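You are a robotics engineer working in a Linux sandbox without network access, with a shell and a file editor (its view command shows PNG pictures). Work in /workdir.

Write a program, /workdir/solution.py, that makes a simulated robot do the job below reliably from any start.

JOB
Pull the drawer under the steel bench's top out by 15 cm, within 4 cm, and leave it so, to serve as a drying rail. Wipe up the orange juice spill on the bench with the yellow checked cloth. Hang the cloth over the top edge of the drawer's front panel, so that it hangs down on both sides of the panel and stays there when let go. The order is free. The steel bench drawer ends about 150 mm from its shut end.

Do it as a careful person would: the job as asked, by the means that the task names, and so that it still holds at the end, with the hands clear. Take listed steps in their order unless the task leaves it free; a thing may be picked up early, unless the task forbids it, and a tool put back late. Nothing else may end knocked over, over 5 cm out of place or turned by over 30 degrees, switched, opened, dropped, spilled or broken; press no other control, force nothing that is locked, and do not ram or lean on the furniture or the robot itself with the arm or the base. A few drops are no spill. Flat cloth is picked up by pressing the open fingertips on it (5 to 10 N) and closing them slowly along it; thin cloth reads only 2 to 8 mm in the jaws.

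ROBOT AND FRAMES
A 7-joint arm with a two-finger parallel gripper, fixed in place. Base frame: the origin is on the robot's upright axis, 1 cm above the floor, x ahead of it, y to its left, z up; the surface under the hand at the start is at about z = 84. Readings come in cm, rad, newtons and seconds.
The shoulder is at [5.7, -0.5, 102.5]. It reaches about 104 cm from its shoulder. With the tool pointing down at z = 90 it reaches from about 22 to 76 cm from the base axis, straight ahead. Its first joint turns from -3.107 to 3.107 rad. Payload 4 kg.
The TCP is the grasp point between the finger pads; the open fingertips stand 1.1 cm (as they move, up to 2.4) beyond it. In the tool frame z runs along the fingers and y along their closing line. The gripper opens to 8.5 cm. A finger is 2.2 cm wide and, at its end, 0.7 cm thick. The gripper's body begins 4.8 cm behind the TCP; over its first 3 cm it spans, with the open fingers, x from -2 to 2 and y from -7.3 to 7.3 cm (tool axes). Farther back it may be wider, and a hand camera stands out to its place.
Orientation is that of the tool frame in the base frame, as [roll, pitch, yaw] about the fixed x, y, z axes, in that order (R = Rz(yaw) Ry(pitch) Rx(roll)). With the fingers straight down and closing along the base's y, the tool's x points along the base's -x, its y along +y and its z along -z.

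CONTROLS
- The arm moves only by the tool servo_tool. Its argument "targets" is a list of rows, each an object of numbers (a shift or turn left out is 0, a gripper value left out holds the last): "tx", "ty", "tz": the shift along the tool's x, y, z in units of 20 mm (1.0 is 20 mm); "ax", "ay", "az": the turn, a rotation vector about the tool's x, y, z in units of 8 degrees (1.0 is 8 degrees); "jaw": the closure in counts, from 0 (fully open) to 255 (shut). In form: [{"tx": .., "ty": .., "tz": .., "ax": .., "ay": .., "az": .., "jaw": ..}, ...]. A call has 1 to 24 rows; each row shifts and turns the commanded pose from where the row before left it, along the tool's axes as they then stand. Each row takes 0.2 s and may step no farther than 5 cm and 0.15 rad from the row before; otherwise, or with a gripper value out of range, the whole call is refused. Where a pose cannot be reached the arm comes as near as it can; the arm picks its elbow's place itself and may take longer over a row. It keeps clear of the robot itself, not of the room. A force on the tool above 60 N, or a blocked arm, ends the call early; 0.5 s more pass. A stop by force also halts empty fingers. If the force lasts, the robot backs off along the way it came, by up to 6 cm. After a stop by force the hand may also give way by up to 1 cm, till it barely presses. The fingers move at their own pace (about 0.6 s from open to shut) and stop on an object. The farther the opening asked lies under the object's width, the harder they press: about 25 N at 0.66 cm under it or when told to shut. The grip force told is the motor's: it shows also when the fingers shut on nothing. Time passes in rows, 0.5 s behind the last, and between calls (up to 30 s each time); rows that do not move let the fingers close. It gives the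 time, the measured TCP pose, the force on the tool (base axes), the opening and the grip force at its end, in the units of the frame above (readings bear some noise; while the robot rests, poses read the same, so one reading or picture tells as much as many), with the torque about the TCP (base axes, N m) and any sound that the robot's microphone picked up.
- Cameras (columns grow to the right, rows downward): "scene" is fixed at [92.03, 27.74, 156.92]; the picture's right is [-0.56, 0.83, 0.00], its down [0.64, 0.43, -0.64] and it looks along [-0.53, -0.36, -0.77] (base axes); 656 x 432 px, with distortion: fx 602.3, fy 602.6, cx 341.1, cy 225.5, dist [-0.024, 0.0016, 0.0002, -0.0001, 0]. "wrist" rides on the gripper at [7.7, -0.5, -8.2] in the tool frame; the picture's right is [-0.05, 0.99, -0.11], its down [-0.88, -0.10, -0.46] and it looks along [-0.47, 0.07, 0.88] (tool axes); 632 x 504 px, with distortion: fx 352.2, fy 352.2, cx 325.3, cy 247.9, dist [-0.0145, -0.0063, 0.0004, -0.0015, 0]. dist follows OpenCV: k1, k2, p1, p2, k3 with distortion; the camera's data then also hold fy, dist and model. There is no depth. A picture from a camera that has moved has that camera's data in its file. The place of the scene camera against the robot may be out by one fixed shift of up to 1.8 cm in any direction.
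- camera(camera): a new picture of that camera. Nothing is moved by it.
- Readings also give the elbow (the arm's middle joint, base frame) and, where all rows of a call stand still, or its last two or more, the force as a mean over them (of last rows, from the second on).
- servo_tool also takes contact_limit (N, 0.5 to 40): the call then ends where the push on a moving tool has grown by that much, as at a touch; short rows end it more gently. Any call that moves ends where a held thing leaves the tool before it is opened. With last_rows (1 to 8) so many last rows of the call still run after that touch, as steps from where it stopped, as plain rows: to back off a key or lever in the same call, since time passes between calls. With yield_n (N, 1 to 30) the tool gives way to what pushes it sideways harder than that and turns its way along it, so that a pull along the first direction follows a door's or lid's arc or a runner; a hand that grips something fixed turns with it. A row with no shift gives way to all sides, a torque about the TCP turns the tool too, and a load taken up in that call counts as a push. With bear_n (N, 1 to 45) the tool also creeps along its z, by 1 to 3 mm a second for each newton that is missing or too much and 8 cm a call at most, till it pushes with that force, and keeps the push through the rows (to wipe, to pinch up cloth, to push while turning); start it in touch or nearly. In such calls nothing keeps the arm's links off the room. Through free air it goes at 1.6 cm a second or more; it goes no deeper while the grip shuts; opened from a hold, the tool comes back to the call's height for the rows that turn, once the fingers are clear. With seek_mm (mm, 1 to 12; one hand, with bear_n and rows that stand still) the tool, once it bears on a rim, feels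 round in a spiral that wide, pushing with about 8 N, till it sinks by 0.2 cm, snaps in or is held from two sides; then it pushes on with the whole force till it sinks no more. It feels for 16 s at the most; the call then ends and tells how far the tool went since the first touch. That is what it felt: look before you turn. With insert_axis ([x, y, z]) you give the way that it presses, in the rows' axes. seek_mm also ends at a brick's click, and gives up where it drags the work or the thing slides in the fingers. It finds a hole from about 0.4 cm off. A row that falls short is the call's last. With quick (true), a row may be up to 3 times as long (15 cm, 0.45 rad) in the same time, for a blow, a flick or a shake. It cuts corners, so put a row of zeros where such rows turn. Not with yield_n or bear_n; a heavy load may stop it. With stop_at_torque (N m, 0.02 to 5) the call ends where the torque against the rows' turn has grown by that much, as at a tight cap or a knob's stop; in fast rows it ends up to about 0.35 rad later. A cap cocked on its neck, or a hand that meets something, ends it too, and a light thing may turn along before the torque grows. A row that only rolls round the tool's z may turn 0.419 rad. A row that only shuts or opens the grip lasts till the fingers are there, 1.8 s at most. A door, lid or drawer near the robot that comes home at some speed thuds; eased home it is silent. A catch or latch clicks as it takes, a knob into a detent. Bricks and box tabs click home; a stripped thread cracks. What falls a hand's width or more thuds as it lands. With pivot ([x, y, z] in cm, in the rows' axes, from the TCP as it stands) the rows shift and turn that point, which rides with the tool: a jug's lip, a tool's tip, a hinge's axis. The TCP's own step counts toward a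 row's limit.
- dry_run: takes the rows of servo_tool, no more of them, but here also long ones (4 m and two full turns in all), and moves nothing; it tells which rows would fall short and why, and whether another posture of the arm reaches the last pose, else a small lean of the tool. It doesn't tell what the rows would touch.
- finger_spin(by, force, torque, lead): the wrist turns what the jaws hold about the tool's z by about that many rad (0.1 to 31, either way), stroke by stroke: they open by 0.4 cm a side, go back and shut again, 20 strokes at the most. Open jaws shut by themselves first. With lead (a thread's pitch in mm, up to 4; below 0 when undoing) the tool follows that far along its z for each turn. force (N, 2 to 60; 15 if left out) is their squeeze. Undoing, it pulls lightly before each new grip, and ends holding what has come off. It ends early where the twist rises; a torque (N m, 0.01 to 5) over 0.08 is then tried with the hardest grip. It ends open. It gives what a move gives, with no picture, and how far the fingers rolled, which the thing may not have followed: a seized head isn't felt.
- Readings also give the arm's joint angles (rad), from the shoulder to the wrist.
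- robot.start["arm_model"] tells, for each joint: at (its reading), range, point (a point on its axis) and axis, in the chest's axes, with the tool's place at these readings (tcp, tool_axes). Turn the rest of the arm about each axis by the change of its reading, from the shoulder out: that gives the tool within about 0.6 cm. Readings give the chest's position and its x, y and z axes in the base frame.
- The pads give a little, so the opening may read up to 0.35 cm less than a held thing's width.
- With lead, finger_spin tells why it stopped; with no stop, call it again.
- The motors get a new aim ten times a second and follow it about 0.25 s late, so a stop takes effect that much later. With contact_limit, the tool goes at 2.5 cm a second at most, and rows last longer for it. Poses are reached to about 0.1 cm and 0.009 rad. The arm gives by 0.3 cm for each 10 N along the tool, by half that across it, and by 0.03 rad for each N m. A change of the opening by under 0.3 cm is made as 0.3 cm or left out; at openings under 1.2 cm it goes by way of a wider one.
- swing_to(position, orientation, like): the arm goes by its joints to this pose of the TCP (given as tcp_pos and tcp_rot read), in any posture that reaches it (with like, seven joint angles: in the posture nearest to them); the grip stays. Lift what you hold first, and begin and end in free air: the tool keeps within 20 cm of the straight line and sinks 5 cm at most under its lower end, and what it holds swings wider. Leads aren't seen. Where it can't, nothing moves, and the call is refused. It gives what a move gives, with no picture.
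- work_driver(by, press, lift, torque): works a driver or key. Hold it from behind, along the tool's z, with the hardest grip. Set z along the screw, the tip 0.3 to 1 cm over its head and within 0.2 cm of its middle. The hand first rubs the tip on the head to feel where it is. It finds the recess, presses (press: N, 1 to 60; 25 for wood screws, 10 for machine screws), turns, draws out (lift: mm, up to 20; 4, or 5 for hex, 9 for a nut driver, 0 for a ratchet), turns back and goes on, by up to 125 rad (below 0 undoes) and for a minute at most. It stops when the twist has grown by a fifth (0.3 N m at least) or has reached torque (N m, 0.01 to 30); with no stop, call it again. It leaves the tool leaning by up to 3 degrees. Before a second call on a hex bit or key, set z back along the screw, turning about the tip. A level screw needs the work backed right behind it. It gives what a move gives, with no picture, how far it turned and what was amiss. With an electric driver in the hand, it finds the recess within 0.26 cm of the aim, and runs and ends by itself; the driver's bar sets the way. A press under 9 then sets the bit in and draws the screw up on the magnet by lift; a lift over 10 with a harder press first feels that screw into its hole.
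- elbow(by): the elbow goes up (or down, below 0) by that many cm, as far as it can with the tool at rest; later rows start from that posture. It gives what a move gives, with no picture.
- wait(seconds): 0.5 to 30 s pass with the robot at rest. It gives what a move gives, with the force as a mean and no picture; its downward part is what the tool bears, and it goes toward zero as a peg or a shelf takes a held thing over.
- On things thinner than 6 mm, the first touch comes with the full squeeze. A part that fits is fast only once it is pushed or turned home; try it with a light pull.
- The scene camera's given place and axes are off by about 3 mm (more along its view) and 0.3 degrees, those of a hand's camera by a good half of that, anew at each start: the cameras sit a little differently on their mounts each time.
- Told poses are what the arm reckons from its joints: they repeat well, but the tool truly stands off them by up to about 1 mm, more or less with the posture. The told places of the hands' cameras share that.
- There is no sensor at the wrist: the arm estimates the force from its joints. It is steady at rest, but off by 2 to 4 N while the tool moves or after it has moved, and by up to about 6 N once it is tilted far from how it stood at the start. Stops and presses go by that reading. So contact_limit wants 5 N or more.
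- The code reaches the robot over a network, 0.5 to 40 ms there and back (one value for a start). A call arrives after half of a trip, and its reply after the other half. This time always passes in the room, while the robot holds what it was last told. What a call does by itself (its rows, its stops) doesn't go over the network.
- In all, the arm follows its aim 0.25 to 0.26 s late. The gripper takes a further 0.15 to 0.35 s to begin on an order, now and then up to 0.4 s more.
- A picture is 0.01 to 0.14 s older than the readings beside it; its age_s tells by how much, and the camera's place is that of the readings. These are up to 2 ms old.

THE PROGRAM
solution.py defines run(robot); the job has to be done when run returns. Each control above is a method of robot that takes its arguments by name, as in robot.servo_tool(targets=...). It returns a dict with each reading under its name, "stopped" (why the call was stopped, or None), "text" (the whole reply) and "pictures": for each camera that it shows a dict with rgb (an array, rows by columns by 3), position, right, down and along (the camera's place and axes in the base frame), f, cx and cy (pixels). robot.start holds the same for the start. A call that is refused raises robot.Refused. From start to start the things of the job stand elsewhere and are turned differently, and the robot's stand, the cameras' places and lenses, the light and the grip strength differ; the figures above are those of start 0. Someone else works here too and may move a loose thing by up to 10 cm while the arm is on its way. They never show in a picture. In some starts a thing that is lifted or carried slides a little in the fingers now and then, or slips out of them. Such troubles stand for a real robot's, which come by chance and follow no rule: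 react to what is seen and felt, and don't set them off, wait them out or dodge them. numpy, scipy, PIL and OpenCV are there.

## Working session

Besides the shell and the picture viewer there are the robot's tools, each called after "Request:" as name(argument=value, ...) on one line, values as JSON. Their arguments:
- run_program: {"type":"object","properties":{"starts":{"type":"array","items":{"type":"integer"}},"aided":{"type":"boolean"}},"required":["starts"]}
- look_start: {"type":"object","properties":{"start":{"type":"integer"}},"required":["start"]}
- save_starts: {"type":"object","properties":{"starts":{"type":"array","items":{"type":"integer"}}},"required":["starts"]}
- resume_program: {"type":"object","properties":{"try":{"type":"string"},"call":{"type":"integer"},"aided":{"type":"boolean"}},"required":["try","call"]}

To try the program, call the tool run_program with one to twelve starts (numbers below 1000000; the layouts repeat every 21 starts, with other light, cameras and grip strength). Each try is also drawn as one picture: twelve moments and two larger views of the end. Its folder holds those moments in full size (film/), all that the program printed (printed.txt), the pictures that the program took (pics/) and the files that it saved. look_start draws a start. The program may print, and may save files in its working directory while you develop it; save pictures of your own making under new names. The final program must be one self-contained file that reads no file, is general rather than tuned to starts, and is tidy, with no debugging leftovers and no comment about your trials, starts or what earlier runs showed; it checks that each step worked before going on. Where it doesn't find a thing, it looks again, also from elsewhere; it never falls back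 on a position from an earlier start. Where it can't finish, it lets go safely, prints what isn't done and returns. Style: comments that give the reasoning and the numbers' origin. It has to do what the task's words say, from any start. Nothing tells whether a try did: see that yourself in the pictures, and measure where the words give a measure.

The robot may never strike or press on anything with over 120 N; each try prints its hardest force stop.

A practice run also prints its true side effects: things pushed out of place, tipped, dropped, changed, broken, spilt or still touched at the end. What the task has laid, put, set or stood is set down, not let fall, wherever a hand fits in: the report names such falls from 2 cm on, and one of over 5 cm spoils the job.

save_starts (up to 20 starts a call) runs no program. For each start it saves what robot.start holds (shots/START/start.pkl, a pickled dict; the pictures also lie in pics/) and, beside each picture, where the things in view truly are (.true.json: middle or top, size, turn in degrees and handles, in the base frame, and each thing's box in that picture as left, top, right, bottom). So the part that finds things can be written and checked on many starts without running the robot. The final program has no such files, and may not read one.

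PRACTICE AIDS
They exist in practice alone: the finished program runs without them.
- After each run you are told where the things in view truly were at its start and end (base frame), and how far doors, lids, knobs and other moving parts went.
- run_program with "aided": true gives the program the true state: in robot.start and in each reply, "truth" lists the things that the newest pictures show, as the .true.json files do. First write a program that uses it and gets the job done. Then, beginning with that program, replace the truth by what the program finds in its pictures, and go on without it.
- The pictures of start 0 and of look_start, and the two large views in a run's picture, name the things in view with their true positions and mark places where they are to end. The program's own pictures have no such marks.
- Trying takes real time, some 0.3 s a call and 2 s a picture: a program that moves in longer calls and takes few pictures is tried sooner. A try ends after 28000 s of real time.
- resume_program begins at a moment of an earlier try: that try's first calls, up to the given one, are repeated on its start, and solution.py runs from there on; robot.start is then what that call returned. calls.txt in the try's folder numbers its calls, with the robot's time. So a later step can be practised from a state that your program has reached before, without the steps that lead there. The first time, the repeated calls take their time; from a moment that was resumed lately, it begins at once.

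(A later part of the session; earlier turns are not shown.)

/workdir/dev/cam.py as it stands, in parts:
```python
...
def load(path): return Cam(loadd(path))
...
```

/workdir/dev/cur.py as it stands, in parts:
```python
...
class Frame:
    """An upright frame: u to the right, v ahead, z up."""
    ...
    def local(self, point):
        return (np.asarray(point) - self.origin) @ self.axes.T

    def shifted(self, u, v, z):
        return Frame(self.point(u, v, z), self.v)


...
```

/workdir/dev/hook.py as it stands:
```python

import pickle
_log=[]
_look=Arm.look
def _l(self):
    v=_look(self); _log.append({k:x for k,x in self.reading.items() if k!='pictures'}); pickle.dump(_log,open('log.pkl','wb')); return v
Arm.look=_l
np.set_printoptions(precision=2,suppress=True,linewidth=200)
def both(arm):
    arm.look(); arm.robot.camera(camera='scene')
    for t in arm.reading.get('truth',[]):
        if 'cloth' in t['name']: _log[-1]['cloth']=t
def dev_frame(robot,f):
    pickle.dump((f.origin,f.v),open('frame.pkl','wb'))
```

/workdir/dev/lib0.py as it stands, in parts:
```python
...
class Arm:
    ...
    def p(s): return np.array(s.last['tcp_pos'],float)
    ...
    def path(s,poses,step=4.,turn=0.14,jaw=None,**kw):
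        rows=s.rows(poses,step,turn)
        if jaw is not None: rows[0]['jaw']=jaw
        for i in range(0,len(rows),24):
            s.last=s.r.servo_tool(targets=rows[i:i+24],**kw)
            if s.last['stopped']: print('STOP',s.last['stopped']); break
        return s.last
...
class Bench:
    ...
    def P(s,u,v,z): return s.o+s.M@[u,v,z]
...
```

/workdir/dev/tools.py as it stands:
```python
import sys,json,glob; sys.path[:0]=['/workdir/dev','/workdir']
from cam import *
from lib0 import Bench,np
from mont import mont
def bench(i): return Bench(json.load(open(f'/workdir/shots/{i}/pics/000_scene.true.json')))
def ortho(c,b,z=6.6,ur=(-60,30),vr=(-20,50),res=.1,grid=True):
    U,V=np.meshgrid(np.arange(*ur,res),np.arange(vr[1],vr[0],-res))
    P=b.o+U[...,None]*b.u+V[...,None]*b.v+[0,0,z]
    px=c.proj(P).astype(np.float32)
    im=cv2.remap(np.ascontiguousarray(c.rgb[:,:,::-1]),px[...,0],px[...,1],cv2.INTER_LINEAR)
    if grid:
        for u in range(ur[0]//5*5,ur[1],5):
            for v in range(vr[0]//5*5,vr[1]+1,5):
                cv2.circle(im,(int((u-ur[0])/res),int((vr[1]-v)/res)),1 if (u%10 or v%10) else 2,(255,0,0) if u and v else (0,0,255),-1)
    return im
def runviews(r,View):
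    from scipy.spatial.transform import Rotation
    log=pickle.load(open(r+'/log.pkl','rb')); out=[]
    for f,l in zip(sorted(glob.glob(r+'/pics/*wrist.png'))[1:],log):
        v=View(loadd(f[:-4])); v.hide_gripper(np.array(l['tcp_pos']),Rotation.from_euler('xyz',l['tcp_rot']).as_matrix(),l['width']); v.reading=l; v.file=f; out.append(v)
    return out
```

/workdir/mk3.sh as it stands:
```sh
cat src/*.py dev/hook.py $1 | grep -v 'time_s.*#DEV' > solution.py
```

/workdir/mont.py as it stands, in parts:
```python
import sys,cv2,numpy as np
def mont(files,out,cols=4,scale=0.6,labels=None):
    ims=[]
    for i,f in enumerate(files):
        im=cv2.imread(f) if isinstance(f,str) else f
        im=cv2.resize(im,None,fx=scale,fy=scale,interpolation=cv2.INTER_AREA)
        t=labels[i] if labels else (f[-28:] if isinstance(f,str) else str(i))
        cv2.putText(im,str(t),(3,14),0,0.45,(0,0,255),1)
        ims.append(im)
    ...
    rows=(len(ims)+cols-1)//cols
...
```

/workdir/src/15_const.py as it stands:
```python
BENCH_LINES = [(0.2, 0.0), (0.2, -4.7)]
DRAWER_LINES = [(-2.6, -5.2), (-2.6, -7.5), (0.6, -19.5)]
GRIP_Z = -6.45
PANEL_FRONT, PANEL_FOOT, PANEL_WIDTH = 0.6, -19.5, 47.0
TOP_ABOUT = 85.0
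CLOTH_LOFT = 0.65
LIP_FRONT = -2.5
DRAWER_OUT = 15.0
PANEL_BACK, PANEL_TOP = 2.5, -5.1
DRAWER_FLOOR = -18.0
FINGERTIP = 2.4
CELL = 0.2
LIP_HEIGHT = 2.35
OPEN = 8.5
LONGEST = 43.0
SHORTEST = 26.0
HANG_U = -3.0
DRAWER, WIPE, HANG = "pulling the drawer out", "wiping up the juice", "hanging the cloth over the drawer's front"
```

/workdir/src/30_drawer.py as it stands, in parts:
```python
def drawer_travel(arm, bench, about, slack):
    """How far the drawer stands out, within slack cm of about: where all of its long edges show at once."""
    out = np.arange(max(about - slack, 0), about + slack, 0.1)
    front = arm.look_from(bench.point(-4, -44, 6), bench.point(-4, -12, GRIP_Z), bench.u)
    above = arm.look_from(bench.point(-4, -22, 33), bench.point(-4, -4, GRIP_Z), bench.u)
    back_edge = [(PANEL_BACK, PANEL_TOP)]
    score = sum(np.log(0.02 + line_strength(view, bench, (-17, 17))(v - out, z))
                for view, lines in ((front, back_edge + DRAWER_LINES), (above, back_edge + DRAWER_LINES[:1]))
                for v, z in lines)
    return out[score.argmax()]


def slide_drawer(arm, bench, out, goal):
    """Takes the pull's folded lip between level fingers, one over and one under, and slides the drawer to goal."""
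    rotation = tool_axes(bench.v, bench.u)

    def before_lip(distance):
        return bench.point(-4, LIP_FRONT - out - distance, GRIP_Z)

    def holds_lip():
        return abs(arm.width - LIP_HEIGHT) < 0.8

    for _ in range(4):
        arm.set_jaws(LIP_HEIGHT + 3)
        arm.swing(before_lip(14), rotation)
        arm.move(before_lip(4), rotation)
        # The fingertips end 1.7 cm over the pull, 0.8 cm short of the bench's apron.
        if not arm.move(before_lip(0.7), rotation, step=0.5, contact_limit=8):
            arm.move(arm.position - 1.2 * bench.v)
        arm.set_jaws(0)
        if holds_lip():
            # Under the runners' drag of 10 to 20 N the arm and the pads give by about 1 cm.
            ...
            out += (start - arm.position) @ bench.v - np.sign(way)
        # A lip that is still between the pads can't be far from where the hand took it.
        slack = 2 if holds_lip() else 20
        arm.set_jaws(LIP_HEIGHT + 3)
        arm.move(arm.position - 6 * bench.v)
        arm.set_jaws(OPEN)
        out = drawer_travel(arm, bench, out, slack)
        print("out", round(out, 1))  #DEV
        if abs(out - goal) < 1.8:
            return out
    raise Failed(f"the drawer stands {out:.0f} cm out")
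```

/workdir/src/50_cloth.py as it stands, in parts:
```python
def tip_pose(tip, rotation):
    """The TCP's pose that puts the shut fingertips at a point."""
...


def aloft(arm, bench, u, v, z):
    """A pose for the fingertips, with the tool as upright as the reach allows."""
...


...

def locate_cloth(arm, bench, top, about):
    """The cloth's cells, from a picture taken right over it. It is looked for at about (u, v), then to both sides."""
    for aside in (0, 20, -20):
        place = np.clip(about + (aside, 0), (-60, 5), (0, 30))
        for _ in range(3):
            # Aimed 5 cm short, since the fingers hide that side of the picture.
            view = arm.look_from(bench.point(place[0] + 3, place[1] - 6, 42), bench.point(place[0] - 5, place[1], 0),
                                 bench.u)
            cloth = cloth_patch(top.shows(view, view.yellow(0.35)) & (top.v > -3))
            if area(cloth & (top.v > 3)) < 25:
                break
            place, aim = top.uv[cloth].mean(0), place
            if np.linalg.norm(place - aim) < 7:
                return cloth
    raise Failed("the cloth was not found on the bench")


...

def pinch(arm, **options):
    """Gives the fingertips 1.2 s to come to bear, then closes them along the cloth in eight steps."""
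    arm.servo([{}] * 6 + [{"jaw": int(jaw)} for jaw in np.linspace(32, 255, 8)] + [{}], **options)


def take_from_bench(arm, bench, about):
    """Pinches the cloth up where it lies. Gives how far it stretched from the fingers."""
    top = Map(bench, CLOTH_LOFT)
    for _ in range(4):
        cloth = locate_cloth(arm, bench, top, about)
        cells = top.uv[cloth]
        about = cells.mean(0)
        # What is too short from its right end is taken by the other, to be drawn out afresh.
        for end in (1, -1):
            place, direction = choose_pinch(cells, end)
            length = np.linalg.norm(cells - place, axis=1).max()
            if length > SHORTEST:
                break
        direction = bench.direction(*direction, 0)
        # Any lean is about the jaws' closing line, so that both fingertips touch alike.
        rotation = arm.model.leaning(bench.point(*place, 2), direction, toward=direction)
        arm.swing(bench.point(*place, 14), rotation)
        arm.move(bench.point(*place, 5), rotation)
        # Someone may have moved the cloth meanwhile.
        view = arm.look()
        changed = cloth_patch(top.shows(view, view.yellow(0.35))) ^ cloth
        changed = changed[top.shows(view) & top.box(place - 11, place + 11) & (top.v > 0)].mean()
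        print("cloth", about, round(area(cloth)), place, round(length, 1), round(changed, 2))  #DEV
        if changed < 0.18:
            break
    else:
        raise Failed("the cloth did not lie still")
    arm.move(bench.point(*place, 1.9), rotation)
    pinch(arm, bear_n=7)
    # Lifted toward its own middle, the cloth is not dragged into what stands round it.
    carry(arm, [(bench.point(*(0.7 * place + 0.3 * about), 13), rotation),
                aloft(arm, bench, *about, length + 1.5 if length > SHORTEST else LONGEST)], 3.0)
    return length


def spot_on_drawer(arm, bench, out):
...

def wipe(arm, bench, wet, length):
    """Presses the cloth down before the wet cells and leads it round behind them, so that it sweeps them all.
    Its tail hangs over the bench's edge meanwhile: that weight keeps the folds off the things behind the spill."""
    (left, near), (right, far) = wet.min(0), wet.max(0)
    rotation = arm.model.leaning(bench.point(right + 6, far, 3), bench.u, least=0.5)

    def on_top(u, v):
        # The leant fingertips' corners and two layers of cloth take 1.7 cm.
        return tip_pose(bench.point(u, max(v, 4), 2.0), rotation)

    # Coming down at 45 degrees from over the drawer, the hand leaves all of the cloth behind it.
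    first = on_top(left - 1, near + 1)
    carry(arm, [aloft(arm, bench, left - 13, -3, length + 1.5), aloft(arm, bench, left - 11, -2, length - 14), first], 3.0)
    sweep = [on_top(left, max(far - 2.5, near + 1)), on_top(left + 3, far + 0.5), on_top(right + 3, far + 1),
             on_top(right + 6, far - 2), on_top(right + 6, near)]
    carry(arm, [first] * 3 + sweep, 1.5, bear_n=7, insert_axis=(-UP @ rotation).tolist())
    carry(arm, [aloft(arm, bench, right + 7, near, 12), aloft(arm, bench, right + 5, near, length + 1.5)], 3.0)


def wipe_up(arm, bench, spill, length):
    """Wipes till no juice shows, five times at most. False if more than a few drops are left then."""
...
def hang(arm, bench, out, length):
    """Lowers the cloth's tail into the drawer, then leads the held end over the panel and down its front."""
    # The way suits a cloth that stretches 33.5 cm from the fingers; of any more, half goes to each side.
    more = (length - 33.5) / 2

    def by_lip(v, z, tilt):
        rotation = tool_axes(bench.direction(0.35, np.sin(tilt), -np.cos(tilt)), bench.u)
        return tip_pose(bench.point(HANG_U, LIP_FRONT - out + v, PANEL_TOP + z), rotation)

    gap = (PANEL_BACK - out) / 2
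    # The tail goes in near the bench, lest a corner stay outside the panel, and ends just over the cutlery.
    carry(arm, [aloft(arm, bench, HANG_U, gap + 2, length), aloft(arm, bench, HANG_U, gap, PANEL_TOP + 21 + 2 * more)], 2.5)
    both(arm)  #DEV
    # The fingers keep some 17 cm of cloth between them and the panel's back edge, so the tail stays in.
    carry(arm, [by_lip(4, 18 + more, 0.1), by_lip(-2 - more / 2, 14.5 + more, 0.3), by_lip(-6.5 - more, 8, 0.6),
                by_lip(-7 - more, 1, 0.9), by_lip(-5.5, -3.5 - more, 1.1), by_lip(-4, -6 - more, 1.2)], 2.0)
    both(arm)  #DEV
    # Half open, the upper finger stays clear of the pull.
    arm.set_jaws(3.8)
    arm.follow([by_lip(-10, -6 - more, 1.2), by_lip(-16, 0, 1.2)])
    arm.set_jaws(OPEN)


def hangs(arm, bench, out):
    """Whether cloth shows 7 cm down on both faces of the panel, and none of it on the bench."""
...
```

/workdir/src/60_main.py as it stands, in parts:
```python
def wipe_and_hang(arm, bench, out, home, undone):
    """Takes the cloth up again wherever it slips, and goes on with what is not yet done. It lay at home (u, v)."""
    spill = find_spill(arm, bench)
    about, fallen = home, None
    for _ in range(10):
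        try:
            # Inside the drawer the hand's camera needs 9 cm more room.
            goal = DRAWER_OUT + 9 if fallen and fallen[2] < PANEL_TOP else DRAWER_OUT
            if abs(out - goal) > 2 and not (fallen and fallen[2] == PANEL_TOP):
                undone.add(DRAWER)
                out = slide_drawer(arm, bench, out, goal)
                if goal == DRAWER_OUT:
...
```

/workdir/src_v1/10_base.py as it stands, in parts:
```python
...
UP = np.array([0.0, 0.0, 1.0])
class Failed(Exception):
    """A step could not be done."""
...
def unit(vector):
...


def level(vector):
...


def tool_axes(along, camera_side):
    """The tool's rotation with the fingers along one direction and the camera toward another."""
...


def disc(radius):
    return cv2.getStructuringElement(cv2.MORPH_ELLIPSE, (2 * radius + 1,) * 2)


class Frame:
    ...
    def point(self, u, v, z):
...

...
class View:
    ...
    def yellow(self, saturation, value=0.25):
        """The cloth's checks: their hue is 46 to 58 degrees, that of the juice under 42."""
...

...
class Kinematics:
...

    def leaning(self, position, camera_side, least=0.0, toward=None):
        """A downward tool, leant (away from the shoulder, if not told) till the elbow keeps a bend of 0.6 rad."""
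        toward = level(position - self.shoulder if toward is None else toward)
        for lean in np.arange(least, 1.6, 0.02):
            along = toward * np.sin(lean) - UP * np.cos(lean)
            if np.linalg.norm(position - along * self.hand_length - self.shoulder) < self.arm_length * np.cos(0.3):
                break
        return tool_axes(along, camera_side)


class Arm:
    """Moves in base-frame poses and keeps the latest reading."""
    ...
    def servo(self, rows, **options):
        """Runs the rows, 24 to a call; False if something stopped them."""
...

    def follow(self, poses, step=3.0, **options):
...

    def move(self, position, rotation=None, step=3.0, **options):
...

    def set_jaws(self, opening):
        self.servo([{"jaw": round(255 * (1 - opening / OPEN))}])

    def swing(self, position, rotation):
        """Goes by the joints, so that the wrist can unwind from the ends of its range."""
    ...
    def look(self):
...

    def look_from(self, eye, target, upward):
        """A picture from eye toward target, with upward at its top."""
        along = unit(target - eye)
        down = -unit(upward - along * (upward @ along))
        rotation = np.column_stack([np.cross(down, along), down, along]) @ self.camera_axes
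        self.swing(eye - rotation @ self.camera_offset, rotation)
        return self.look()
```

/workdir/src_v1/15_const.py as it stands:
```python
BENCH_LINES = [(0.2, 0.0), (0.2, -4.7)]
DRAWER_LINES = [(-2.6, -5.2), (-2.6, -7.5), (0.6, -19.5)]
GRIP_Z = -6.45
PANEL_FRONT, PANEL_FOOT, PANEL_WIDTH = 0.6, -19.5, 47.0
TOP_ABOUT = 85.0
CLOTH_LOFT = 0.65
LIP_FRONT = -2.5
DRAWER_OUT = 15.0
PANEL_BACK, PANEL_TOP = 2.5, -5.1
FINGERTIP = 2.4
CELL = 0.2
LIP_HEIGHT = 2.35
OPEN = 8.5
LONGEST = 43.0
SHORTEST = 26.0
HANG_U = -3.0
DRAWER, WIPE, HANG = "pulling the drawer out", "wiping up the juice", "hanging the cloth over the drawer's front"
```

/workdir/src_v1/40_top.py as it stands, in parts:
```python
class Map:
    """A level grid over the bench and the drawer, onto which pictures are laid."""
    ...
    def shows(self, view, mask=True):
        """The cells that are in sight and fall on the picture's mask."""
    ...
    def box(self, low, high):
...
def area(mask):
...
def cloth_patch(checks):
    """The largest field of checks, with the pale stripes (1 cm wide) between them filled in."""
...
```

```bash
cd /workdir && cat > dev/crumbs.py <<'E'
import sys; sys.path.insert(0,'dev')
from tools import *
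from cur import *
for l in range(20):
    b=bench(l); T=Frame(b.o,b.v).shifted(0,2.5,6.6); P=set(); O={}
    for s in (l,l+21):
        for f in glob.glob(f'shots/{s}/pics/*.true.json'):
            for t in json.load(open(f))['things']:
                c=t.get('centre',t.get('top'))
                if 'crumb' in t['name']: P.add(tuple(T.local(c)[:2].round().astype(int).tolist()))
                elif t['name'] in('water bottle','pump bottle of dish soap'): O[t['name'][:4]]=tuple(T.local(c)[:2].round().astype(int).tolist())
    print(l,len(P),str(sorted(P,key=lambda p:p[1])).replace(', ',','),O)
E
python3 dev/crumbs.py; ls runs/020_start1/pics | head
```

```text
0 3 [(-39,33),(-44,37),(-36,39)] {'pump': (-20, 43)}
1 4 [(-31,32),(-41,33),(-36,36),(-30,38)] {'pump': (-23, 38)}
2 0 [] {}
3 3 [(-43,31),(-33,34),(-35,37)] {}
4 1 [(-43,31)] {}
5 0 [] {}
6 0 [] {}
7 2 [(-27,34),(-45,37)] {'wate': (-27, 45)}
8 2 [(-43,37),(-40,38)] {}
9 1 [(-44,33)] {}
10 4 [(-36,34),(-31,37),(-36,39),(-44,39)] {}
11 0 [] {}
12 5 [(-42,33),(-34,34),(-29,37),(-35,39),(-40,40)] {'wate': (-31, 47), 'pump': (-14, 46)}
13 0 [] {}
14 4 [(-34,33),(-37,34),(-39,38),(-32,38)] {'wate': (-34, 45)}
15 1 [(-37,32)] {'wate': (-31, 42)}
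16 1 [(-38,33)] {}
17 5 [(-41,32),(-29,33),(-38,36),(-43,36),(-39,40)] {'pump': (-22, 41), 'wate': (-33, 47)}
18 0 [] {}
19 0 [] {}
000_scene.json
000_scene.png
000_wrist.json
000_wrist.png
016_wrist.json
016_wrist.png
019_wrist.json
019_wrist.png
021_wrist.json
021_wrist.png
```

```bash
cd /workdir && cat > dev/e15.py <<'E'
_carry=carry
def run(robot):
    global carry
    arm=Arm(robot)
    var=int(np.asarray(robot.start['pictures']['wrist']['rgb']).astype(int).sum())%2
    dr=robot.start['truth'][0]; h=np.array(dr['handles'][0]); b=bench=Frame(h,np.array(dr['centre'])-h).shifted(0,2.5,6.6)
    dev_frame(robot,b)
    def crumbs():
        r=robot.camera(camera='wrist')
        return sorted([tuple(b.local(t['centre'])[:2].round().astype(int).tolist()) for t in r['truth'] if 'crumb' in t['name']],key=lambda p:p[1])
    arm.look_from(b.point(-33,24,35),b.point(-38,32,0),b.u)
    c0=crumbs()
    off=[(-6,9),(-6,13)][var]
    def carry(arm,poses,step,**o):
        p=b.local(arm.position)[:2]; t=np.array([-30.5,14.5])+off
        _carry(arm,[(b.point(*(0.62*p+0.38*t),13),arm.rotation),aloft(arm,b,*(0.1*p+0.9*t),24),aloft(arm,b,*t,35.5)],3.)
    take_from_bench(arm,b,np.array([-30.,14]))
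    arm.follow([aloft(arm,b,-45,8,36)])
    c1=crumbs()
    print(off,'gone',[c for c in c0 if c not in c1],'new',[c for c in c1 if c not in c0],'same',len([c for c in c0 if c in c1]))
E
sh mk3.sh dev/e15.py
```

```text
(no output)
```

Request:
run_program(starts=[1,85,9,30,11,32,2,23,33,4], aided=true)

```text
start 1: the program ran to its end; ended at 22 s after 13 calls; force stops 0; side effects: cloth is still touched; cloth was laid on the spill, not wiped over it; picture: runs/023_start1/film.png
truly, at the start (base frame, cm): steel bench drawer middle [56.1, -61.3, 71.4], slid to 0.0 (shut 0.0, open 60.5); cleaning cloth middle [49.5, -30.5, 85.8], its own corners [[32.8, -13.8, 85.3], [33.1, -46.2, 85.3], [65.4, -46.5, 85.8], [65.0, -14.3, 85.9]], 100% lying open
truly, at the end (base frame, cm): steel bench drawer middle [56.1, -61.3, 71.4], slid to 0.0 (shut 0.0, open 60.5); cleaning cloth middle [41.7, -13.7, 107.6], its own corners [[35.7, -13.7, 90.5], [40.5, -17.8, 108.8], [39.2, -21.3, 111.2], [43.0, -9.5, 91.0]], 12% lying open; lid middle [78.0, -26.7, 106.5], turned -90.0 degrees; pump bottle of dish soap pump middle [73.2, -37.0, 101.4], slid to -0.0 (shut 0.0, open 1.3); bread crumb middle [61.2, -30.3, 85.8], turned 72.0 degrees
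truly, parts that move: steel bench drawer slides from 0 (shut) to 605 (open) mm: 0 at the start, 0 to 0 on the way, 0 at the end; pump bottle of dish soap pump slides from 0 (shut) to 13 (open) mm: -0 at the start, -0 to -0 on the way, -0 at the end
cloth [-30.61  14.72] 1031 [-16.73  14.52] 34.9 0.02
0.76 (-6, 13) gone [(-31, 32), (-41, 33), (-36, 36), (-42, 38), (-30, 38)] new [(-31, 26)] same 0

start 85: the program ran to its end; ended at 24 s after 13 calls; force stops 0; side effects: cloth is still touched; cloth was laid on the spill, not wiped over it; picture: runs/023_start85/film.png
truly, at the start (base frame, cm): steel bench drawer middle [56.1, -61.3, 71.4], slid to 0.0 (shut 0.0, open 60.5); cleaning cloth middle [49.5, -30.5, 85.8], its own corners [[32.8, -13.8, 85.3], [33.1, -46.2, 85.3], [65.4, -46.5, 85.8], [65.0, -14.3, 85.9]], 100% lying open
truly, at the end (base frame, cm): steel bench drawer middle [56.1, -61.3, 71.4], slid to 0.0 (shut 0.0, open 60.5); cleaning cloth middle [41.1, -14.0, 108.2], its own corners [[41.8, -17.8, 90.7], [41.1, -18.8, 109.6], [39.9, -20.1, 110.1], [41.1, -8.7, 91.3]], 17% lying open; lid middle [78.0, -26.7, 106.5], turned -90.0 degrees; pump bottle of dish soap pump middle [73.2, -37.0, 101.4], slid to -0.0 (shut 0.0, open 1.3); bread crumb middle [62.3, -25.3, 85.8], turned -15.0 degrees
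truly, parts that move: steel bench drawer slides from 0 (shut) to 605 (open) mm: 0 at the start, 0 to 0 on the way, 0 at the end; pump bottle of dish soap pump slides from 0 (shut) to 13 (open) mm: -0 at the start, -0 to -0 on the way, -0 at the end
cloth [-30.09  15.24] 967 [-16.78  14.08] 33.0 0.02
0.47 (-6, 13) gone [(-31, 32), (-41, 33), (-36, 36), (-42, 38), (-30, 38)] new [(-36, 27)] same 0

start 9: the program ran to its end; ended at 21 s after 13 calls; force stops 0; side effects: cloth is still touched; cloth was laid on the spill, not wiped over it; picture: runs/023_start9/film.png
truly, at the start (base frame, cm): steel bench drawer middle [59.5, -49.9, 71.4], slid to 0.0 (shut 0.0, open 60.5); cleaning cloth middle [53.4, -19.0, 85.9], its own corners [[36.9, -2.1, 85.3], [36.7, -34.4, 85.4], [69.0, -35.2, 85.8], [69.1, -3.0, 86.0]], 100% lying open; bread crumb middle [71.6, -6.4, 85.9], turned 119.0 degrees
truly, at the end (base frame, cm): steel bench drawer middle [59.5, -49.9, 71.4], slid to 0.0 (shut 0.0, open 60.5); cleaning cloth middle [45.8, -2.5, 108.4], its own corners [[45.6, -6.7, 90.6], [47.4, -7.0, 108.7], [46.0, -8.1, 110.0], [46.5, 2.2, 91.9]], 19% lying open; bread crumb middle [64.2, -14.1, 85.9], turned 26.0 degrees
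truly, parts that move: steel bench drawer slides from 0 (shut) to 605 (open) mm: 0 at the start, 0 to 0 on the way, 0 at the end; pump bottle of dish soap pump slides from 0 (shut) to 13 (open) mm: -0 at the start, -0 to -0 on the way, -0 at the end
cloth [-30.39  15.05] 993 [-16.95  14.28] 33.7 0.02
0.72 (-6, 13) gone [(-44, 33), (-27, 36), (-40, 37), (-36, 40)] new [(-36, 25)] same 0

start 30: the program ran to its end; ended at 22 s after 13 calls; force stops 0; side effects: cloth is still touched; cloth was laid on the spill, not wiped over it; picture: runs/023_start30/film.png
truly, at the start (base frame, cm): steel bench drawer middle [59.5, -49.9, 71.4], slid to 0.0 (shut 0.0, open 60.5); cleaning cloth middle [53.4, -19.0, 85.9], its own corners [[36.9, -2.1, 85.3], [36.7, -34.4, 85.4], [69.0, -35.2, 85.8], [69.1, -3.0, 86.0]], 100% lying open
truly, at the end (base frame, cm): cleaning cloth middle [46.3, -2.1, 107.7], its own corners [[39.0, -3.0, 89.8], [45.8, -6.8, 108.3], [45.1, -8.4, 111.3], [45.6, -2.2, 91.8]], 13% lying open; bread crumb middle [63.7, -11.2, 85.8], turned -61.0 degrees; bread crumb middle [64.2, -14.9, 85.9], turned 29.0 degrees; bread crumb middle [68.2, -9.7, 85.9], turned 175.0 degrees
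truly, parts that move: steel bench drawer slides from 0 (shut) to 605 (open) mm: 0 at the start, 0 to 0 on the way, 0 at the end
cloth [-29.92  14.  ] 971 [-16.69  15.  ] 35.1 0.04
0.79 (-6, 13) gone [(-44, 33), (-27, 36), (-40, 37), (-36, 40)] new [(-39, 25), (-35, 25), (-40, 29)] same 0

start 11: the program ran to its end; ended at 22 s after 13 calls; force stops 0; side effects: cloth is still touched; cloth was laid on the spill, not wiped over it; picture: runs/023_start11/film.png
truly, at the start (base frame, cm): steel bench drawer middle [82.6, -13.0, 69.9], slid to 0.0 (shut 0.0, open 60.5); cleaning cloth middle [58.7, 7.5, 84.4], its own corners [[35.3, 10.7, 83.8], [55.1, -14.9, 83.8], [81.0, 4.4, 84.3], [61.2, 29.8, 84.6]], 100% lying open
truly, at the end (base frame, cm): steel bench drawer middle [82.6, -13.0, 69.9], slid to 0.0 (shut 0.0, open 60.5); cleaning cloth middle [43.2, 15.9, 106.6], its own corners [[42.0, 12.7, 88.6], [44.0, 11.6, 107.3], [46.5, 9.3, 110.6], [46.4, 18.0, 90.2]], 15% lying open
truly, parts that move: steel bench drawer slides from 0 (shut) to 605 (open) mm: 0 at the start, 0 to 0 on the way, 0 at the end; pump bottle of dish soap pump slides from 0 (shut) to 13 (open) mm: -0 at the start, -0 to -0 on the way, -0 at the end
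cloth [-30.33  15.05] 983 [-16.86  14.76] 33.4 0.03
0.8 (-6, 9) gone [(-41, 31), (-45, 32), (-31, 37), (-30, 40), (-40, 41)] new [] same 0

start 32: the program ran to its end; ended at 29 s after 13 calls; force stops 0; side effects: cloth is still touched; cloth was laid on the spill, not wiped over it; picture: runs/023_start32/film.png
truly, at the start (base frame, cm): steel bench drawer middle [82.6, -13.0, 69.9], slid to 0.0 (shut 0.0, open 60.5); cleaning cloth middle [58.7, 7.5, 84.4], its own corners [[35.3, 10.7, 83.8], [55.1, -14.9, 83.8], [81.0, 4.4, 84.3], [61.2, 29.8, 84.6]], 100% lying open
truly, at the end (base frame, cm): cleaning cloth middle [41.4, 15.9, 107.1], its own corners [[37.7, 10.7, 89.5], [46.4, 12.2, 107.3], [46.5, 10.9, 108.6], [41.7, 19.1, 90.5]], 17% lying open; bread crumb middle [62.3, 18.8, 84.4], turned -81.0 degrees; bread crumb middle [64.2, 17.5, 84.3], turned 27.0 degrees; bread crumb middle [64.5, 21.3, 84.4], turned 72.0 degrees
truly, parts that move: steel bench drawer slides from 0 (shut) to 605 (open) mm: 0 at the start, 0 to 0 on the way, 0 at the end; pump bottle of dish soap pump slides from 0 (shut) to 13 (open) mm: -0 at the start, -0 to -0 on the way, -0 at the end
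cloth [-30.47  15.11] 999 [-16.94  14.3 ] 34.1 0.04
0.76 (-6, 9) gone [(-41, 31), (-45, 32), (-31, 37), (-30, 40), (-40, 41)] new [(-35, 25), (-38, 28)] same 0

start 2: the program ran to its end; ended at 22 s after 13 calls; force stops 0; side effects: cloth is still touched; cloth was laid on the spill, not wiped over it; picture: runs/023_start2/film.png
truly, at the start (base frame, cm): steel bench drawer middle [84.9, 2.0, 69.9], slid to 0.0 (shut 0.0, open 60.5); cleaning cloth middle [57.2, 17.0, 84.4], its own corners [[33.7, 15.1, 83.9], [58.5, -5.6, 83.9], [79.7, 18.7, 84.4], [55.0, 39.3, 85.0]], 100% lying open
truly, at the end (base frame, cm): cleaning cloth middle [38.0, 20.7, 106.9], its own corners [[39.0, 18.9, 89.3], [42.9, 18.2, 107.9], [43.7, 16.9, 108.1], [31.6, 23.3, 90.5]], 19% lying open; bread crumb middle [58.1, 27.6, 84.4], turned 56.0 degrees; bread crumb middle [60.1, 31.3, 84.4], turned 92.0 degrees; bread crumb middle [55.6, 37.0, 84.4], turned 6.0 degrees; bread crumb middle [63.9, 27.8, 84.4], turned 34.0 degrees
truly, parts that move: steel bench drawer slides from 0 (shut) to 605 (open) mm: 0 at the start, 0 to 0 on the way, 0 at the end; pump bottle of dish soap pump slides from 0 (shut) to 13 (open) mm: -0 at the start, -0 to -0 on the way, -0 at the end
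cloth [-30.18  15.35] 987 [-16.8   13.72] 34.5 0.04
0.6 (-6, 9) gone [(-34, 32), (-30, 32), (-43, 37), (-33, 38)] new [(-37, 23), (-38, 27), (-33, 27), (-45, 29)] same 0

start 23: the program ran to its end; ended at 23 s after 13 calls; force stops 0; side effects: cloth is still touched; cloth was laid on the spill, not wiped over it; picture: runs/023_start23/film.png
truly, at the start (base frame, cm): steel bench drawer middle [84.9, 2.0, 69.9], slid to 0.0 (shut 0.0, open 60.5); cleaning cloth middle [57.2, 17.0, 84.4], its own corners [[33.7, 15.1, 83.9], [58.5, -5.7, 83.9], [79.7, 18.7, 84.4], [55.0, 39.3, 85.0]], 100% lying open
truly, at the end (base frame, cm): steel bench drawer middle [84.9, 2.0, 69.9], slid to 0.0 (shut 0.0, open 60.5); cleaning cloth middle [39.4, 21.4, 106.2], its own corners [[38.8, 17.4, 88.9], [41.6, 17.0, 108.2], [43.7, 15.6, 109.3], [37.6, 24.7, 89.0]], 11% lying open; bread crumb middle [61.2, 31.1, 84.4], turned 136.0 degrees
truly, parts that move: steel bench drawer slides from 0 (shut) to 605 (open) mm: 0 at the start, 0 to 0 on the way, 0 at the end; pump bottle of dish soap pump slides from 0 (shut) to 13 (open) mm: -0 at the start, -0 to -0 on the way, -0 at the end
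cloth [-30.32  15.29] 995 [-16.78  14.21] 33.8 0.03
0.85 (-6, 13) gone [(-34, 32), (-30, 33), (-43, 37), (-33, 38)] new [(-37, 28)] same 0

start 33: the program ran to its end; ended at 22 s after 13 calls; force stops 0; side effects: cloth is still touched; cloth was laid on the spill, not wiped over it; picture: runs/023_start33/film.png
truly, at the start (base frame, cm): steel bench drawer middle [70.3, 6.0, 70.0], slid to 0.0 (shut 0.0, open 60.5); cleaning cloth middle [42.8, 21.4, 84.5], its own corners [[19.3, 19.8, 84.0], [43.8, -1.3, 84.0], [65.3, 22.7, 84.5], [40.9, 43.7, 84.7]], 100% lying open
truly, at the end (base frame, cm): cleaning cloth middle [25.0, 25.9, 106.9], its own corners [[28.5, 21.9, 89.7], [29.2, 25.3, 108.0], [29.3, 21.0, 108.4], [20.3, 28.5, 90.1]], 14% lying open; bread crumb middle [41.8, 34.6, 84.5], turned 85.0 degrees; bread crumb middle [44.0, 38.6, 84.5], turned 37.0 degrees
truly, parts that move: steel bench drawer slides from 0 (shut) to 605 (open) mm: 0 at the start, 0 to 0 on the way, 0 at the end
cloth [-30.27  14.87] 998 [-16.76  13.9 ] 33.1 0.02
0.65 (-6, 13) gone [(-42, 33), (-34, 34), (-29, 37), (-35, 39), (-40, 40)] new [(-40, 24), (-41, 28)] same 0

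start 4: the program ran to its end; ended at 23 s after 13 calls; force stops 0; side effects: cloth is still touched; cloth was laid on the spill, not wiped over it; picture: runs/023_start4/film.png
truly, at the start (base frame, cm): steel bench drawer middle [89.7, -5.2, 71.5], slid to 0.0 (shut 0.0, open 60.5); cleaning cloth middle [62.7, 11.1, 86.0], its own corners [[39.2, 10.5, 85.4], [62.9, -11.5, 85.5], [85.2, 11.7, 86.0], [61.6, 33.5, 86.1]], 100% lying open
truly, at the end (base frame, cm): steel bench drawer middle [89.7, -5.2, 71.5], slid to 0.0 (shut 0.0, open 60.5); cleaning cloth middle [44.5, 16.5, 109.0], its own corners [[44.8, 12.6, 91.7], [50.2, 14.7, 109.7], [50.7, 11.3, 110.7], [41.0, 20.4, 92.2]], 20% lying open
truly, parts that move: steel bench drawer slides from 0 (shut) to 605 (open) mm: 0 at the start, 0 to 0 on the way, 0 at the end; pump bottle of dish soap pump slides from 0 (shut) to 13 (open) mm: -0 at the start, -0 to -0 on the way, -0 at the end
cloth [-30.44  14.3 ] 993 [-16.95  13.76] 32.8 0.03
0.47 (-6, 9) gone [(-43, 31), (-44, 36), (-28, 36), (-37, 37)] new [] same 0
```

```bash
cd /workdir && ls runs/023_start1/film; python3 - <<'E'
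import glob,cv2
from mont import mont
ims=[]
for s in (1,85,30,23):
    F=sorted(glob.glob(f'runs/023_start{s}/film/*.png'))
    F=[f for f in F if f.split('/')[-1][0].isdigit()]
    ims+=[F[0]]+F[-3:]
mont(ims,'m1.png',4,.7)
E
```

```text
00_0s.png
01_0s.png
02_6s.png
03_6s.png
04_6s.png
05_16s.png
06_16s.png
07_22s.png
08_22s.png
09_22s.png
10_22s.png
11_22s.png
```

View /workdir/m1.png

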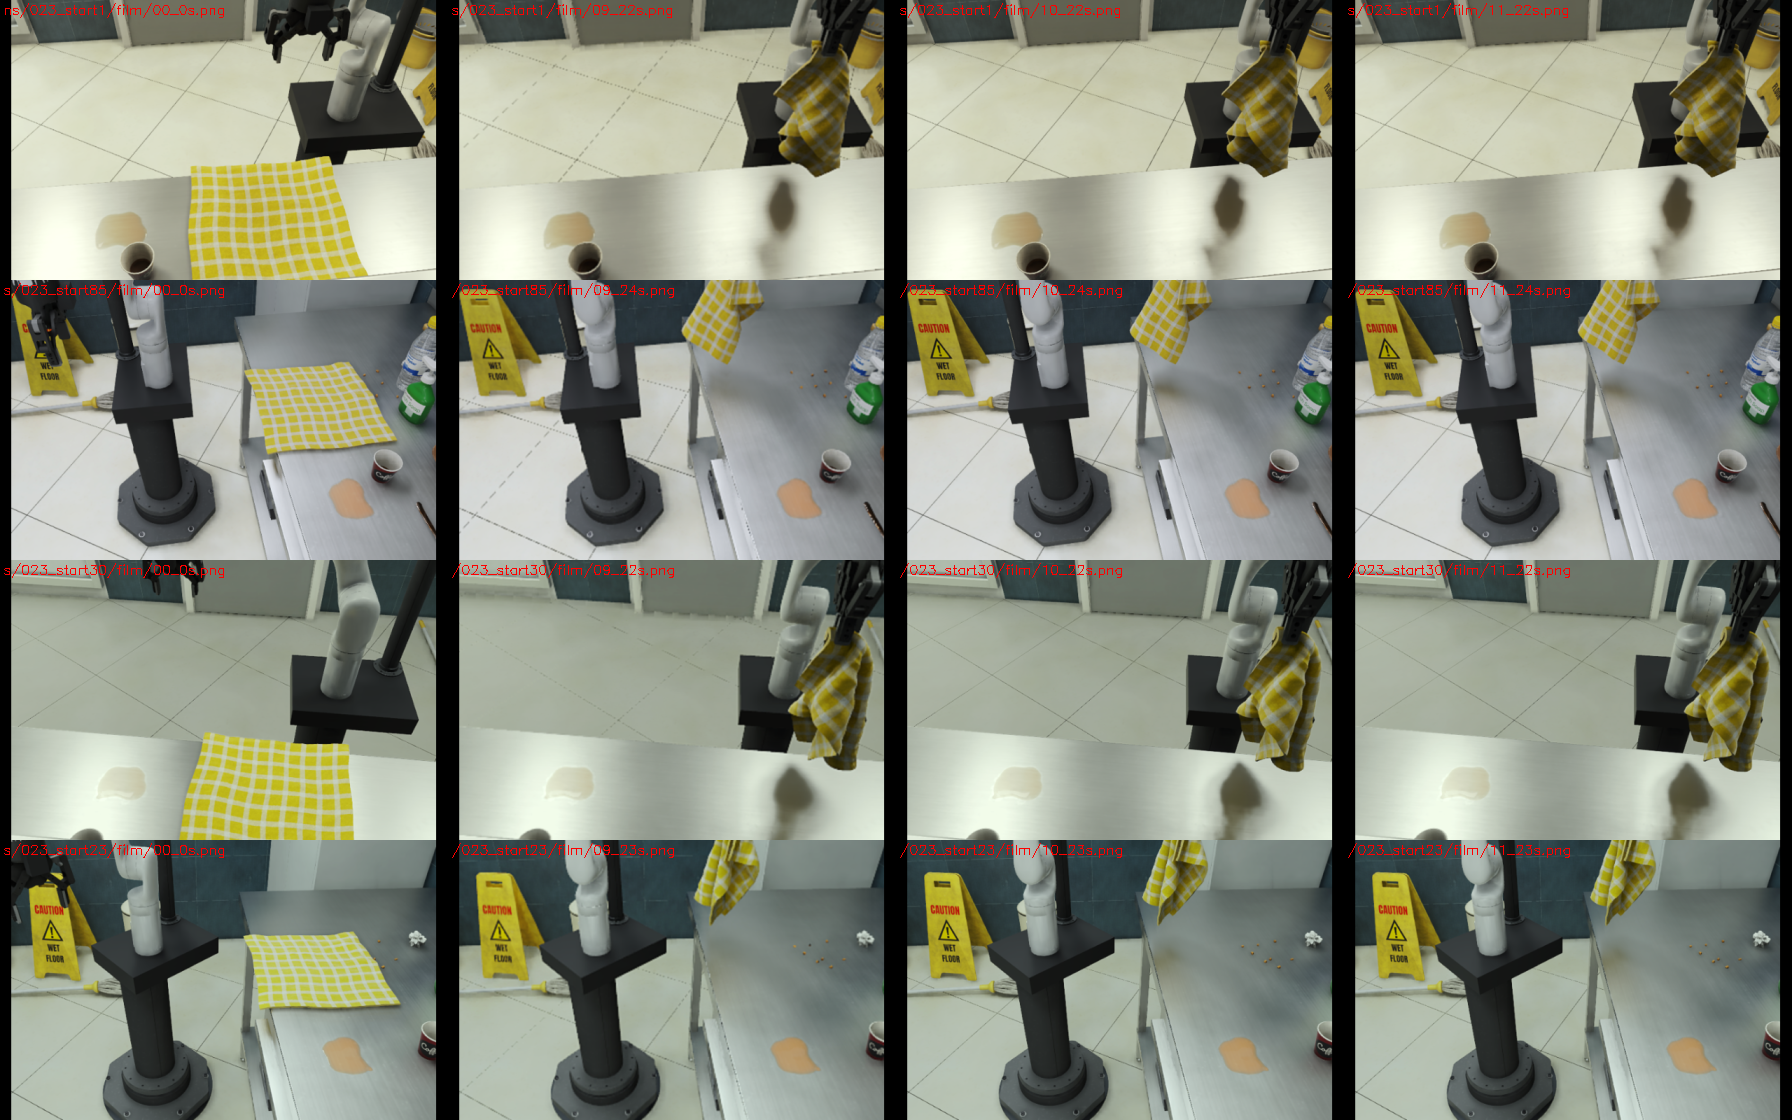

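```bash
cd /workdir && python3 - <<'E'
s=open('src/10_base.py').read()
s=s.replace('''    def leaning(self, position, camera_side, least=0.0, toward=None):
        """A downward tool, leant (away from the shoulder, if not told) till the elbow keeps a bend of 0.6 rad."""''','''    def reaches(self, position, along, bend):
        """Whether a tool that points along a direction gets there with the elbow still bent by so many rad."""
        wrist = position - along * self.hand_length
        return np.linalg.norm(wrist - self.shoulder) < self.arm_length * np.cos(bend / 2)

    def leaning(self, position, camera_side, least=0.0, toward=None):
        """A downward tool, leant (away from the shoulder, if not told) till the place is in easy reach."""''')
s=s.replace("if np.linalg.norm(position - along * self.hand_length - self.shoulder) < self.arm_length * np.cos(0.3):","if self.reaches(position, along, 0.6):")
a=s.index("    def look_from")
s=s[:a]+'''    def look_from(self, eye, target, upward):
        """A picture toward target with upward at its top, from eye or as near to it as the arm reaches."""
        inward = level(self.model.shoulder - eye)
        for short in range(0, 40, 2):
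            along = unit(target - eye - short * inward)
            down = -unit(upward - along * (upward @ along))
            rotation = np.column_stack([np.cross(down, along), down, along]) @ self.camera_axes
            position = eye + short * inward - rotation @ self.camera_offset
            if self.model.reaches(position, rotation[:, 2], 0.3):
                break
        if short: print("short", short)  #DEV
        self.swing(position, rotation)
        return self.look()
'''
open('src/10_base.py','w').write(s)

s=open('src/50_cloth.py').read()
a=s.index("def locate_cloth"); z=s.index("def wipe(arm")
s=s[:a]+'''def pinch(arm, **options):
    """Gives the fingertips 1.2 s to come to bear, then closes them along the cloth, 1 cm at a step."""
    openings = np.arange(0, arm.width - 0.5)[::-1]
    arm.servo([{}] * 6 + [{"jaw": closure(opening)} for opening in openings] + [{}], **options)


def let_go(arm, bench):
    """Opens the jaws, draws the fingers back out of whatever they held, and rises over the top."""
    arm.set_jaws(HALF_OPEN)
    arm.move(arm.position - 10 * arm.rotation[:, 2])
    arm.move(arm.position + max(20 - bench.local(arm.position)[2], 0) * UP)
    arm.set_jaws(OPEN)


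def lay_out(arm, bench, u, v):
    """Draws the held cloth out over a free place of its own size, and lets go when it lies."""
    carry(arm, [aloft(arm, bench, u, v, LONGEST), aloft(arm, bench, u - 24, v - 2, LONGEST),
                aloft(arm, bench, u + 8, v - 2, 3), aloft(arm, bench, u + 14, v - 2, 2)], 2.5)
    let_go(arm, bench)


def locate_cloth(arm, bench, top, about):
    """The cloth's cells, from a picture taken right over it. It is looked for at about (u, v), then to both sides."""
    for aside in (0, -20, 20):
        place = about[0] + aside, max(about[1], 8)
        for _ in range(3):
            # Aimed 5 cm short, since the fingers hide that side of the picture.
            view = arm.look_from(bench.point(place[0] + 3, place[1] - 6, 42), bench.point(place[0] - 5, place[1], 0),
                                 bench.u)
            cloth = cloth_patch(top.shows(view, view.yellow(0.35)) & (top.v > -3))
            if area(cloth & (top.v > 3)) < 25:
                break
            place, aim = top.uv[cloth].mean(0), place
            if np.linalg.norm(place - aim) < 7:
                return cloth
    raise Failed("the cloth was not found on the bench")


def choose_pinch(cells):
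    """Where to pinch, the direction square to the jaws' way, and how far the cloth stretches from there."""
    # Held 2.5 cm inside the middle of its right edge, the cloth falls into pleats of even length.
    angle = np.radians((cv2.minAreaRect(cells.astype(np.float32))[2] + 45) % 90 - 45)
    axes = np.array([[np.cos(angle), np.sin(angle)], [-np.sin(angle), np.cos(angle)]])
    along, across = (cells @ axes.T).T
    middle = np.median(across[along > along.max() - 5])
    place = np.array([along[np.abs(across - middle) < 2].max() - 2.5, middle]) @ axes
    length = np.linalg.norm(cells - place, axis=1).max()
    # Both open fingertips have to bear on the top.
    if length > SHORTEST and place[1] > OPEN / 2:
        return place, axes[0], length
    # A heap unfolds only if few layers are held, so it is taken by its outermost tip. Its length is not known.
    rays = cells[cells[:, 1] > 3] - cells.mean(0)
    tip = rays[np.linalg.norm(rays, axis=1).argmax()]
    return cells.mean(0) + tip - 1.8 * unit(tip), unit(tip), None


def take_from_bench(arm, bench, about):
    """Pinches the cloth up where it lies. Gives how far it stretches from the fingers, if that could be seen."""
    top = Map(bench, CLOTH_LOFT)
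    for _ in range(3):
        cloth = locate_cloth(arm, bench, top, about)
        cells = top.uv[cloth]
        about = cells.mean(0)
        place, direction, length = choose_pinch(cells)
        direction = bench.direction(*direction, 0)
        direction *= np.sign(direction @ (bench.point(*place, 0) + 40 * bench.u - arm.model.shoulder))
        # Any lean is about the jaws' closing line, so that both fingertips touch alike.
        rotation = arm.model.leaning(bench.point(*place, 2), direction, toward=direction)
        arm.swing(bench.point(*place, 14), rotation)
        arm.move(bench.point(*place, 5), rotation)
        # Someone may have moved the cloth meanwhile: a shift of 5 cm changes a quarter of the cells round the hand.
        view = arm.look()
        changed = cloth_patch(top.shows(view, view.yellow(0.35))) ^ cloth
        changed = changed[top.shows(view) & top.box(place - 11, place + 11) & (top.v > 0)].mean()
        print("cloth", about.round(), round(area(cloth)), place.round(), length and round(length, 1), round(changed, 2))  #DEV
        if changed < 0.2:
            break
    if length is None:
        arm.set_jaws(HALF_OPEN + 1)
    arm.move(bench.point(*place, 1.9 if length else 2.8), rotation)
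    pinch(arm, bear_n=7)
    # Crumbs lie along the cloth's far edge, some under it. With the hand rising toward that edge,
    # the cloth lifts off them instead of dragging them along. The bottles are 22 cm tall.
    way = (np.percentile(cells[:, 0], 30), np.percentile(cells[:, 1], 88)) - place
    carry(arm, [(bench.point(*(place + 0.38 * way), 13), rotation),
                tip_pose(bench.point(*(place + 0.9 * way), 24), rotation),
                aloft(arm, bench, *(place + way), (length or LONGEST) + 1.5)], 3.0)
    return length


def spot_on_drawer(arm, bench, out):
    """The (u, v, z) at which to pinch a cloth that lies on or in the drawer; None if it is on the bench or gone."""
    view = arm.look_from(bench.point(0, -out / 2, 40), bench.point(-8, -out / 2, PANEL_TOP), bench.u)

    def cloth_along(v, z):
        plane = Map(bench, z)
        cloth = cloth_patch(plane.shows(view, view.yellow(0.35, 0.12)))
        strip = cloth & plane.box((-PANEL_WIDTH / 2, v - 1), (PANEL_WIDTH / 2, v + 1))
        # A pinch needs a width of 3 cm.
        return np.median(plane.u[strip]) if area(strip) > 2 * 3 else None

    if cloth_along(5, 0) is None:
        # Inside, the gripper needs 5 cm from the panel and 10 from its ends, and the tips stay over the cutlery.
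        for v, z in ((PANEL_FRONT, PANEL_TOP), (PANEL_BACK + 5, CUTLERY_TOP), (PANEL_BACK + 9, CUTLERY_TOP)):
            u = cloth_along(v - out, z)
            if u is not None:
                return np.clip(u, 10 - PANEL_WIDTH / 2, PANEL_WIDTH / 2 - 10), v - out, z
    return None


def clear_drawer(arm, bench, out, home):
    """Lays a cloth that has fallen on or into the drawer back on the bench. Gives how far the drawer is out then."""
    rotation = tool_axes(-UP, bench.v)
    for _ in range(6):
        spot = spot_on_drawer(arm, bench, out)
        print("fallen", spot and np.round(spot))  #DEV
        if spot is None:
            break
        u, v, z = spot
        # The hand's camera stands out by 10 cm toward the bench, which it has to pass.
        if z < PANEL_TOP and v > -11.5:
            out = slide_drawer(arm, bench, out, DRAWER_OUT + 10)
            continue
        arm.swing(bench.point(u, v, 16), rotation)
        arm.move(bench.point(u, v, PANEL_TOP + 6), rotation)
        arm.move(*tip_pose(bench.point(u, v, z), rotation), step=0.5, contact_limit=8)
        pinch(arm)
        try:
            carry(arm, [(bench.point(u, v, 16), rotation), aloft(arm, bench, u, -4, LONGEST)], 3.0)
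            lay_out(arm, bench, *home)
        except Slipped:
            let_go(arm, bench)
    return out


'''+s[z:]
s=s.replace("arm.set_jaws(3.8)","arm.set_jaws(HALF_OPEN)")
open('src/50_cloth.py','w').write(s)

s=open('src/10_base.py').read()
s=s.replace('round(255 * (1 - opening / OPEN))','closure(opening)').replace('''def disc(radius):''','''def closure(opening):
    return round(255 * (1 - opening / OPEN))


def disc(radius):''')
open('src/10_base.py','w').write(s)
s=open('src/15_const.py').read()
s=s.replace("DRAWER_FLOOR = -18.0","CUTLERY_TOP = -16.7").replace("OPEN = 8.5","OPEN, HALF_OPEN = 8.5, 3.8")
open('src/15_const.py','w').write(s)

s=open('src/60_main.py').read()
a=s.index("    about, fallen = home"); z=s.index("def run")
s=s[:a]+'''    about = home
    for _ in range(12):
        try:
            length = take_from_bench(arm, bench, about)
            if length is None:
                lay_out(arm, bench, *home)
                about = home
                continue
            if WIPE in undone and wipe_up(arm, bench, spill, length):
                undone.remove(WIPE)
            hang(arm, bench, out, length)
            if hangs(arm, bench, out):
                undone.remove(HANG)
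                return
        except Slipped:
            print("SLIPPED at", bench.local(arm.position).round())  #DEV
            both(arm)  #DEV
            let_go(arm, bench)
        undone.add(DRAWER)
        out = slide_drawer(arm, bench, clear_drawer(arm, bench, out, home), DRAWER_OUT)
        undone.remove(DRAWER)
        # One picture from between the two takes in all of the cloth's way over the bench.
        about = (home + spill.mean(0)) / 2
    raise Failed("the cloth could not be kept hold of")


'''+s[z:]
open('src/60_main.py','w').write(s)

s=open('src/30_drawer.py').read()
s=s.replace('''    for _ in range(4):
        arm.set_jaws(LIP_HEIGHT + 3)''','''    pulls = 0
    while abs(out - goal) > 1.8:
        pulls += 1
        if pulls > 4:
            raise Failed(f"the drawer stands {out:.0f} cm out")
        arm.set_jaws(LIP_HEIGHT + 3)''')
s=s[:s.index("        if abs(out - goal) < 1.8:")]+"    return out\n"
open('src/30_drawer.py','w').write(s)
E
sh mk3.sh dev/slip.py; python3 -c "import solution"; cat src/30_drawer.py | tail -38
```

```text
def slide_drawer(arm, bench, out, goal):
    """Takes the pull's folded lip between level fingers, one over and one under, and slides the drawer to goal."""
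    rotation = tool_axes(bench.v, bench.u)

    def before_lip(distance):
        return bench.point(-4, LIP_FRONT - out - distance, GRIP_Z)

    def holds_lip():
        return abs(arm.width - LIP_HEIGHT) < 0.8

    pulls = 0
    while abs(out - goal) > 1.8:
        pulls += 1
        if pulls > 4:
            raise Failed(f"the drawer stands {out:.0f} cm out")
        arm.set_jaws(LIP_HEIGHT + 3)
        arm.swing(before_lip(14), rotation)
        arm.move(before_lip(4), rotation)
        # The fingertips end 1.7 cm over the pull, 0.8 cm short of the bench's apron.
        if not arm.move(before_lip(0.7), rotation, step=0.5, contact_limit=8):
            arm.move(arm.position - 1.2 * bench.v)
        arm.set_jaws(0)
        if holds_lip():
            # Under the runners' drag of 10 to 20 N the arm and the pads give by about 1 cm.
            way = goal - out + np.sign(goal - out)
            # Eased in and out, so that the cutlery inside stays put.
            start, shares = arm.position, (1 - np.cos(np.linspace(0, np.pi, 25)[1:])) / 2
            arm.follow([(start - bench.v * way * share, None) for share in shares])
            out += (start - arm.position) @ bench.v - np.sign(way)
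        # A lip that is still between the pads can't be far from where the hand took it.
        slack = 2 if holds_lip() else 20
        arm.set_jaws(LIP_HEIGHT + 3)
        arm.move(arm.position - 6 * bench.v)
        arm.set_jaws(OPEN)
        out = drawer_travel(arm, bench, out, slack)
        print("out", round(out, 1))  #DEV
    return out
```

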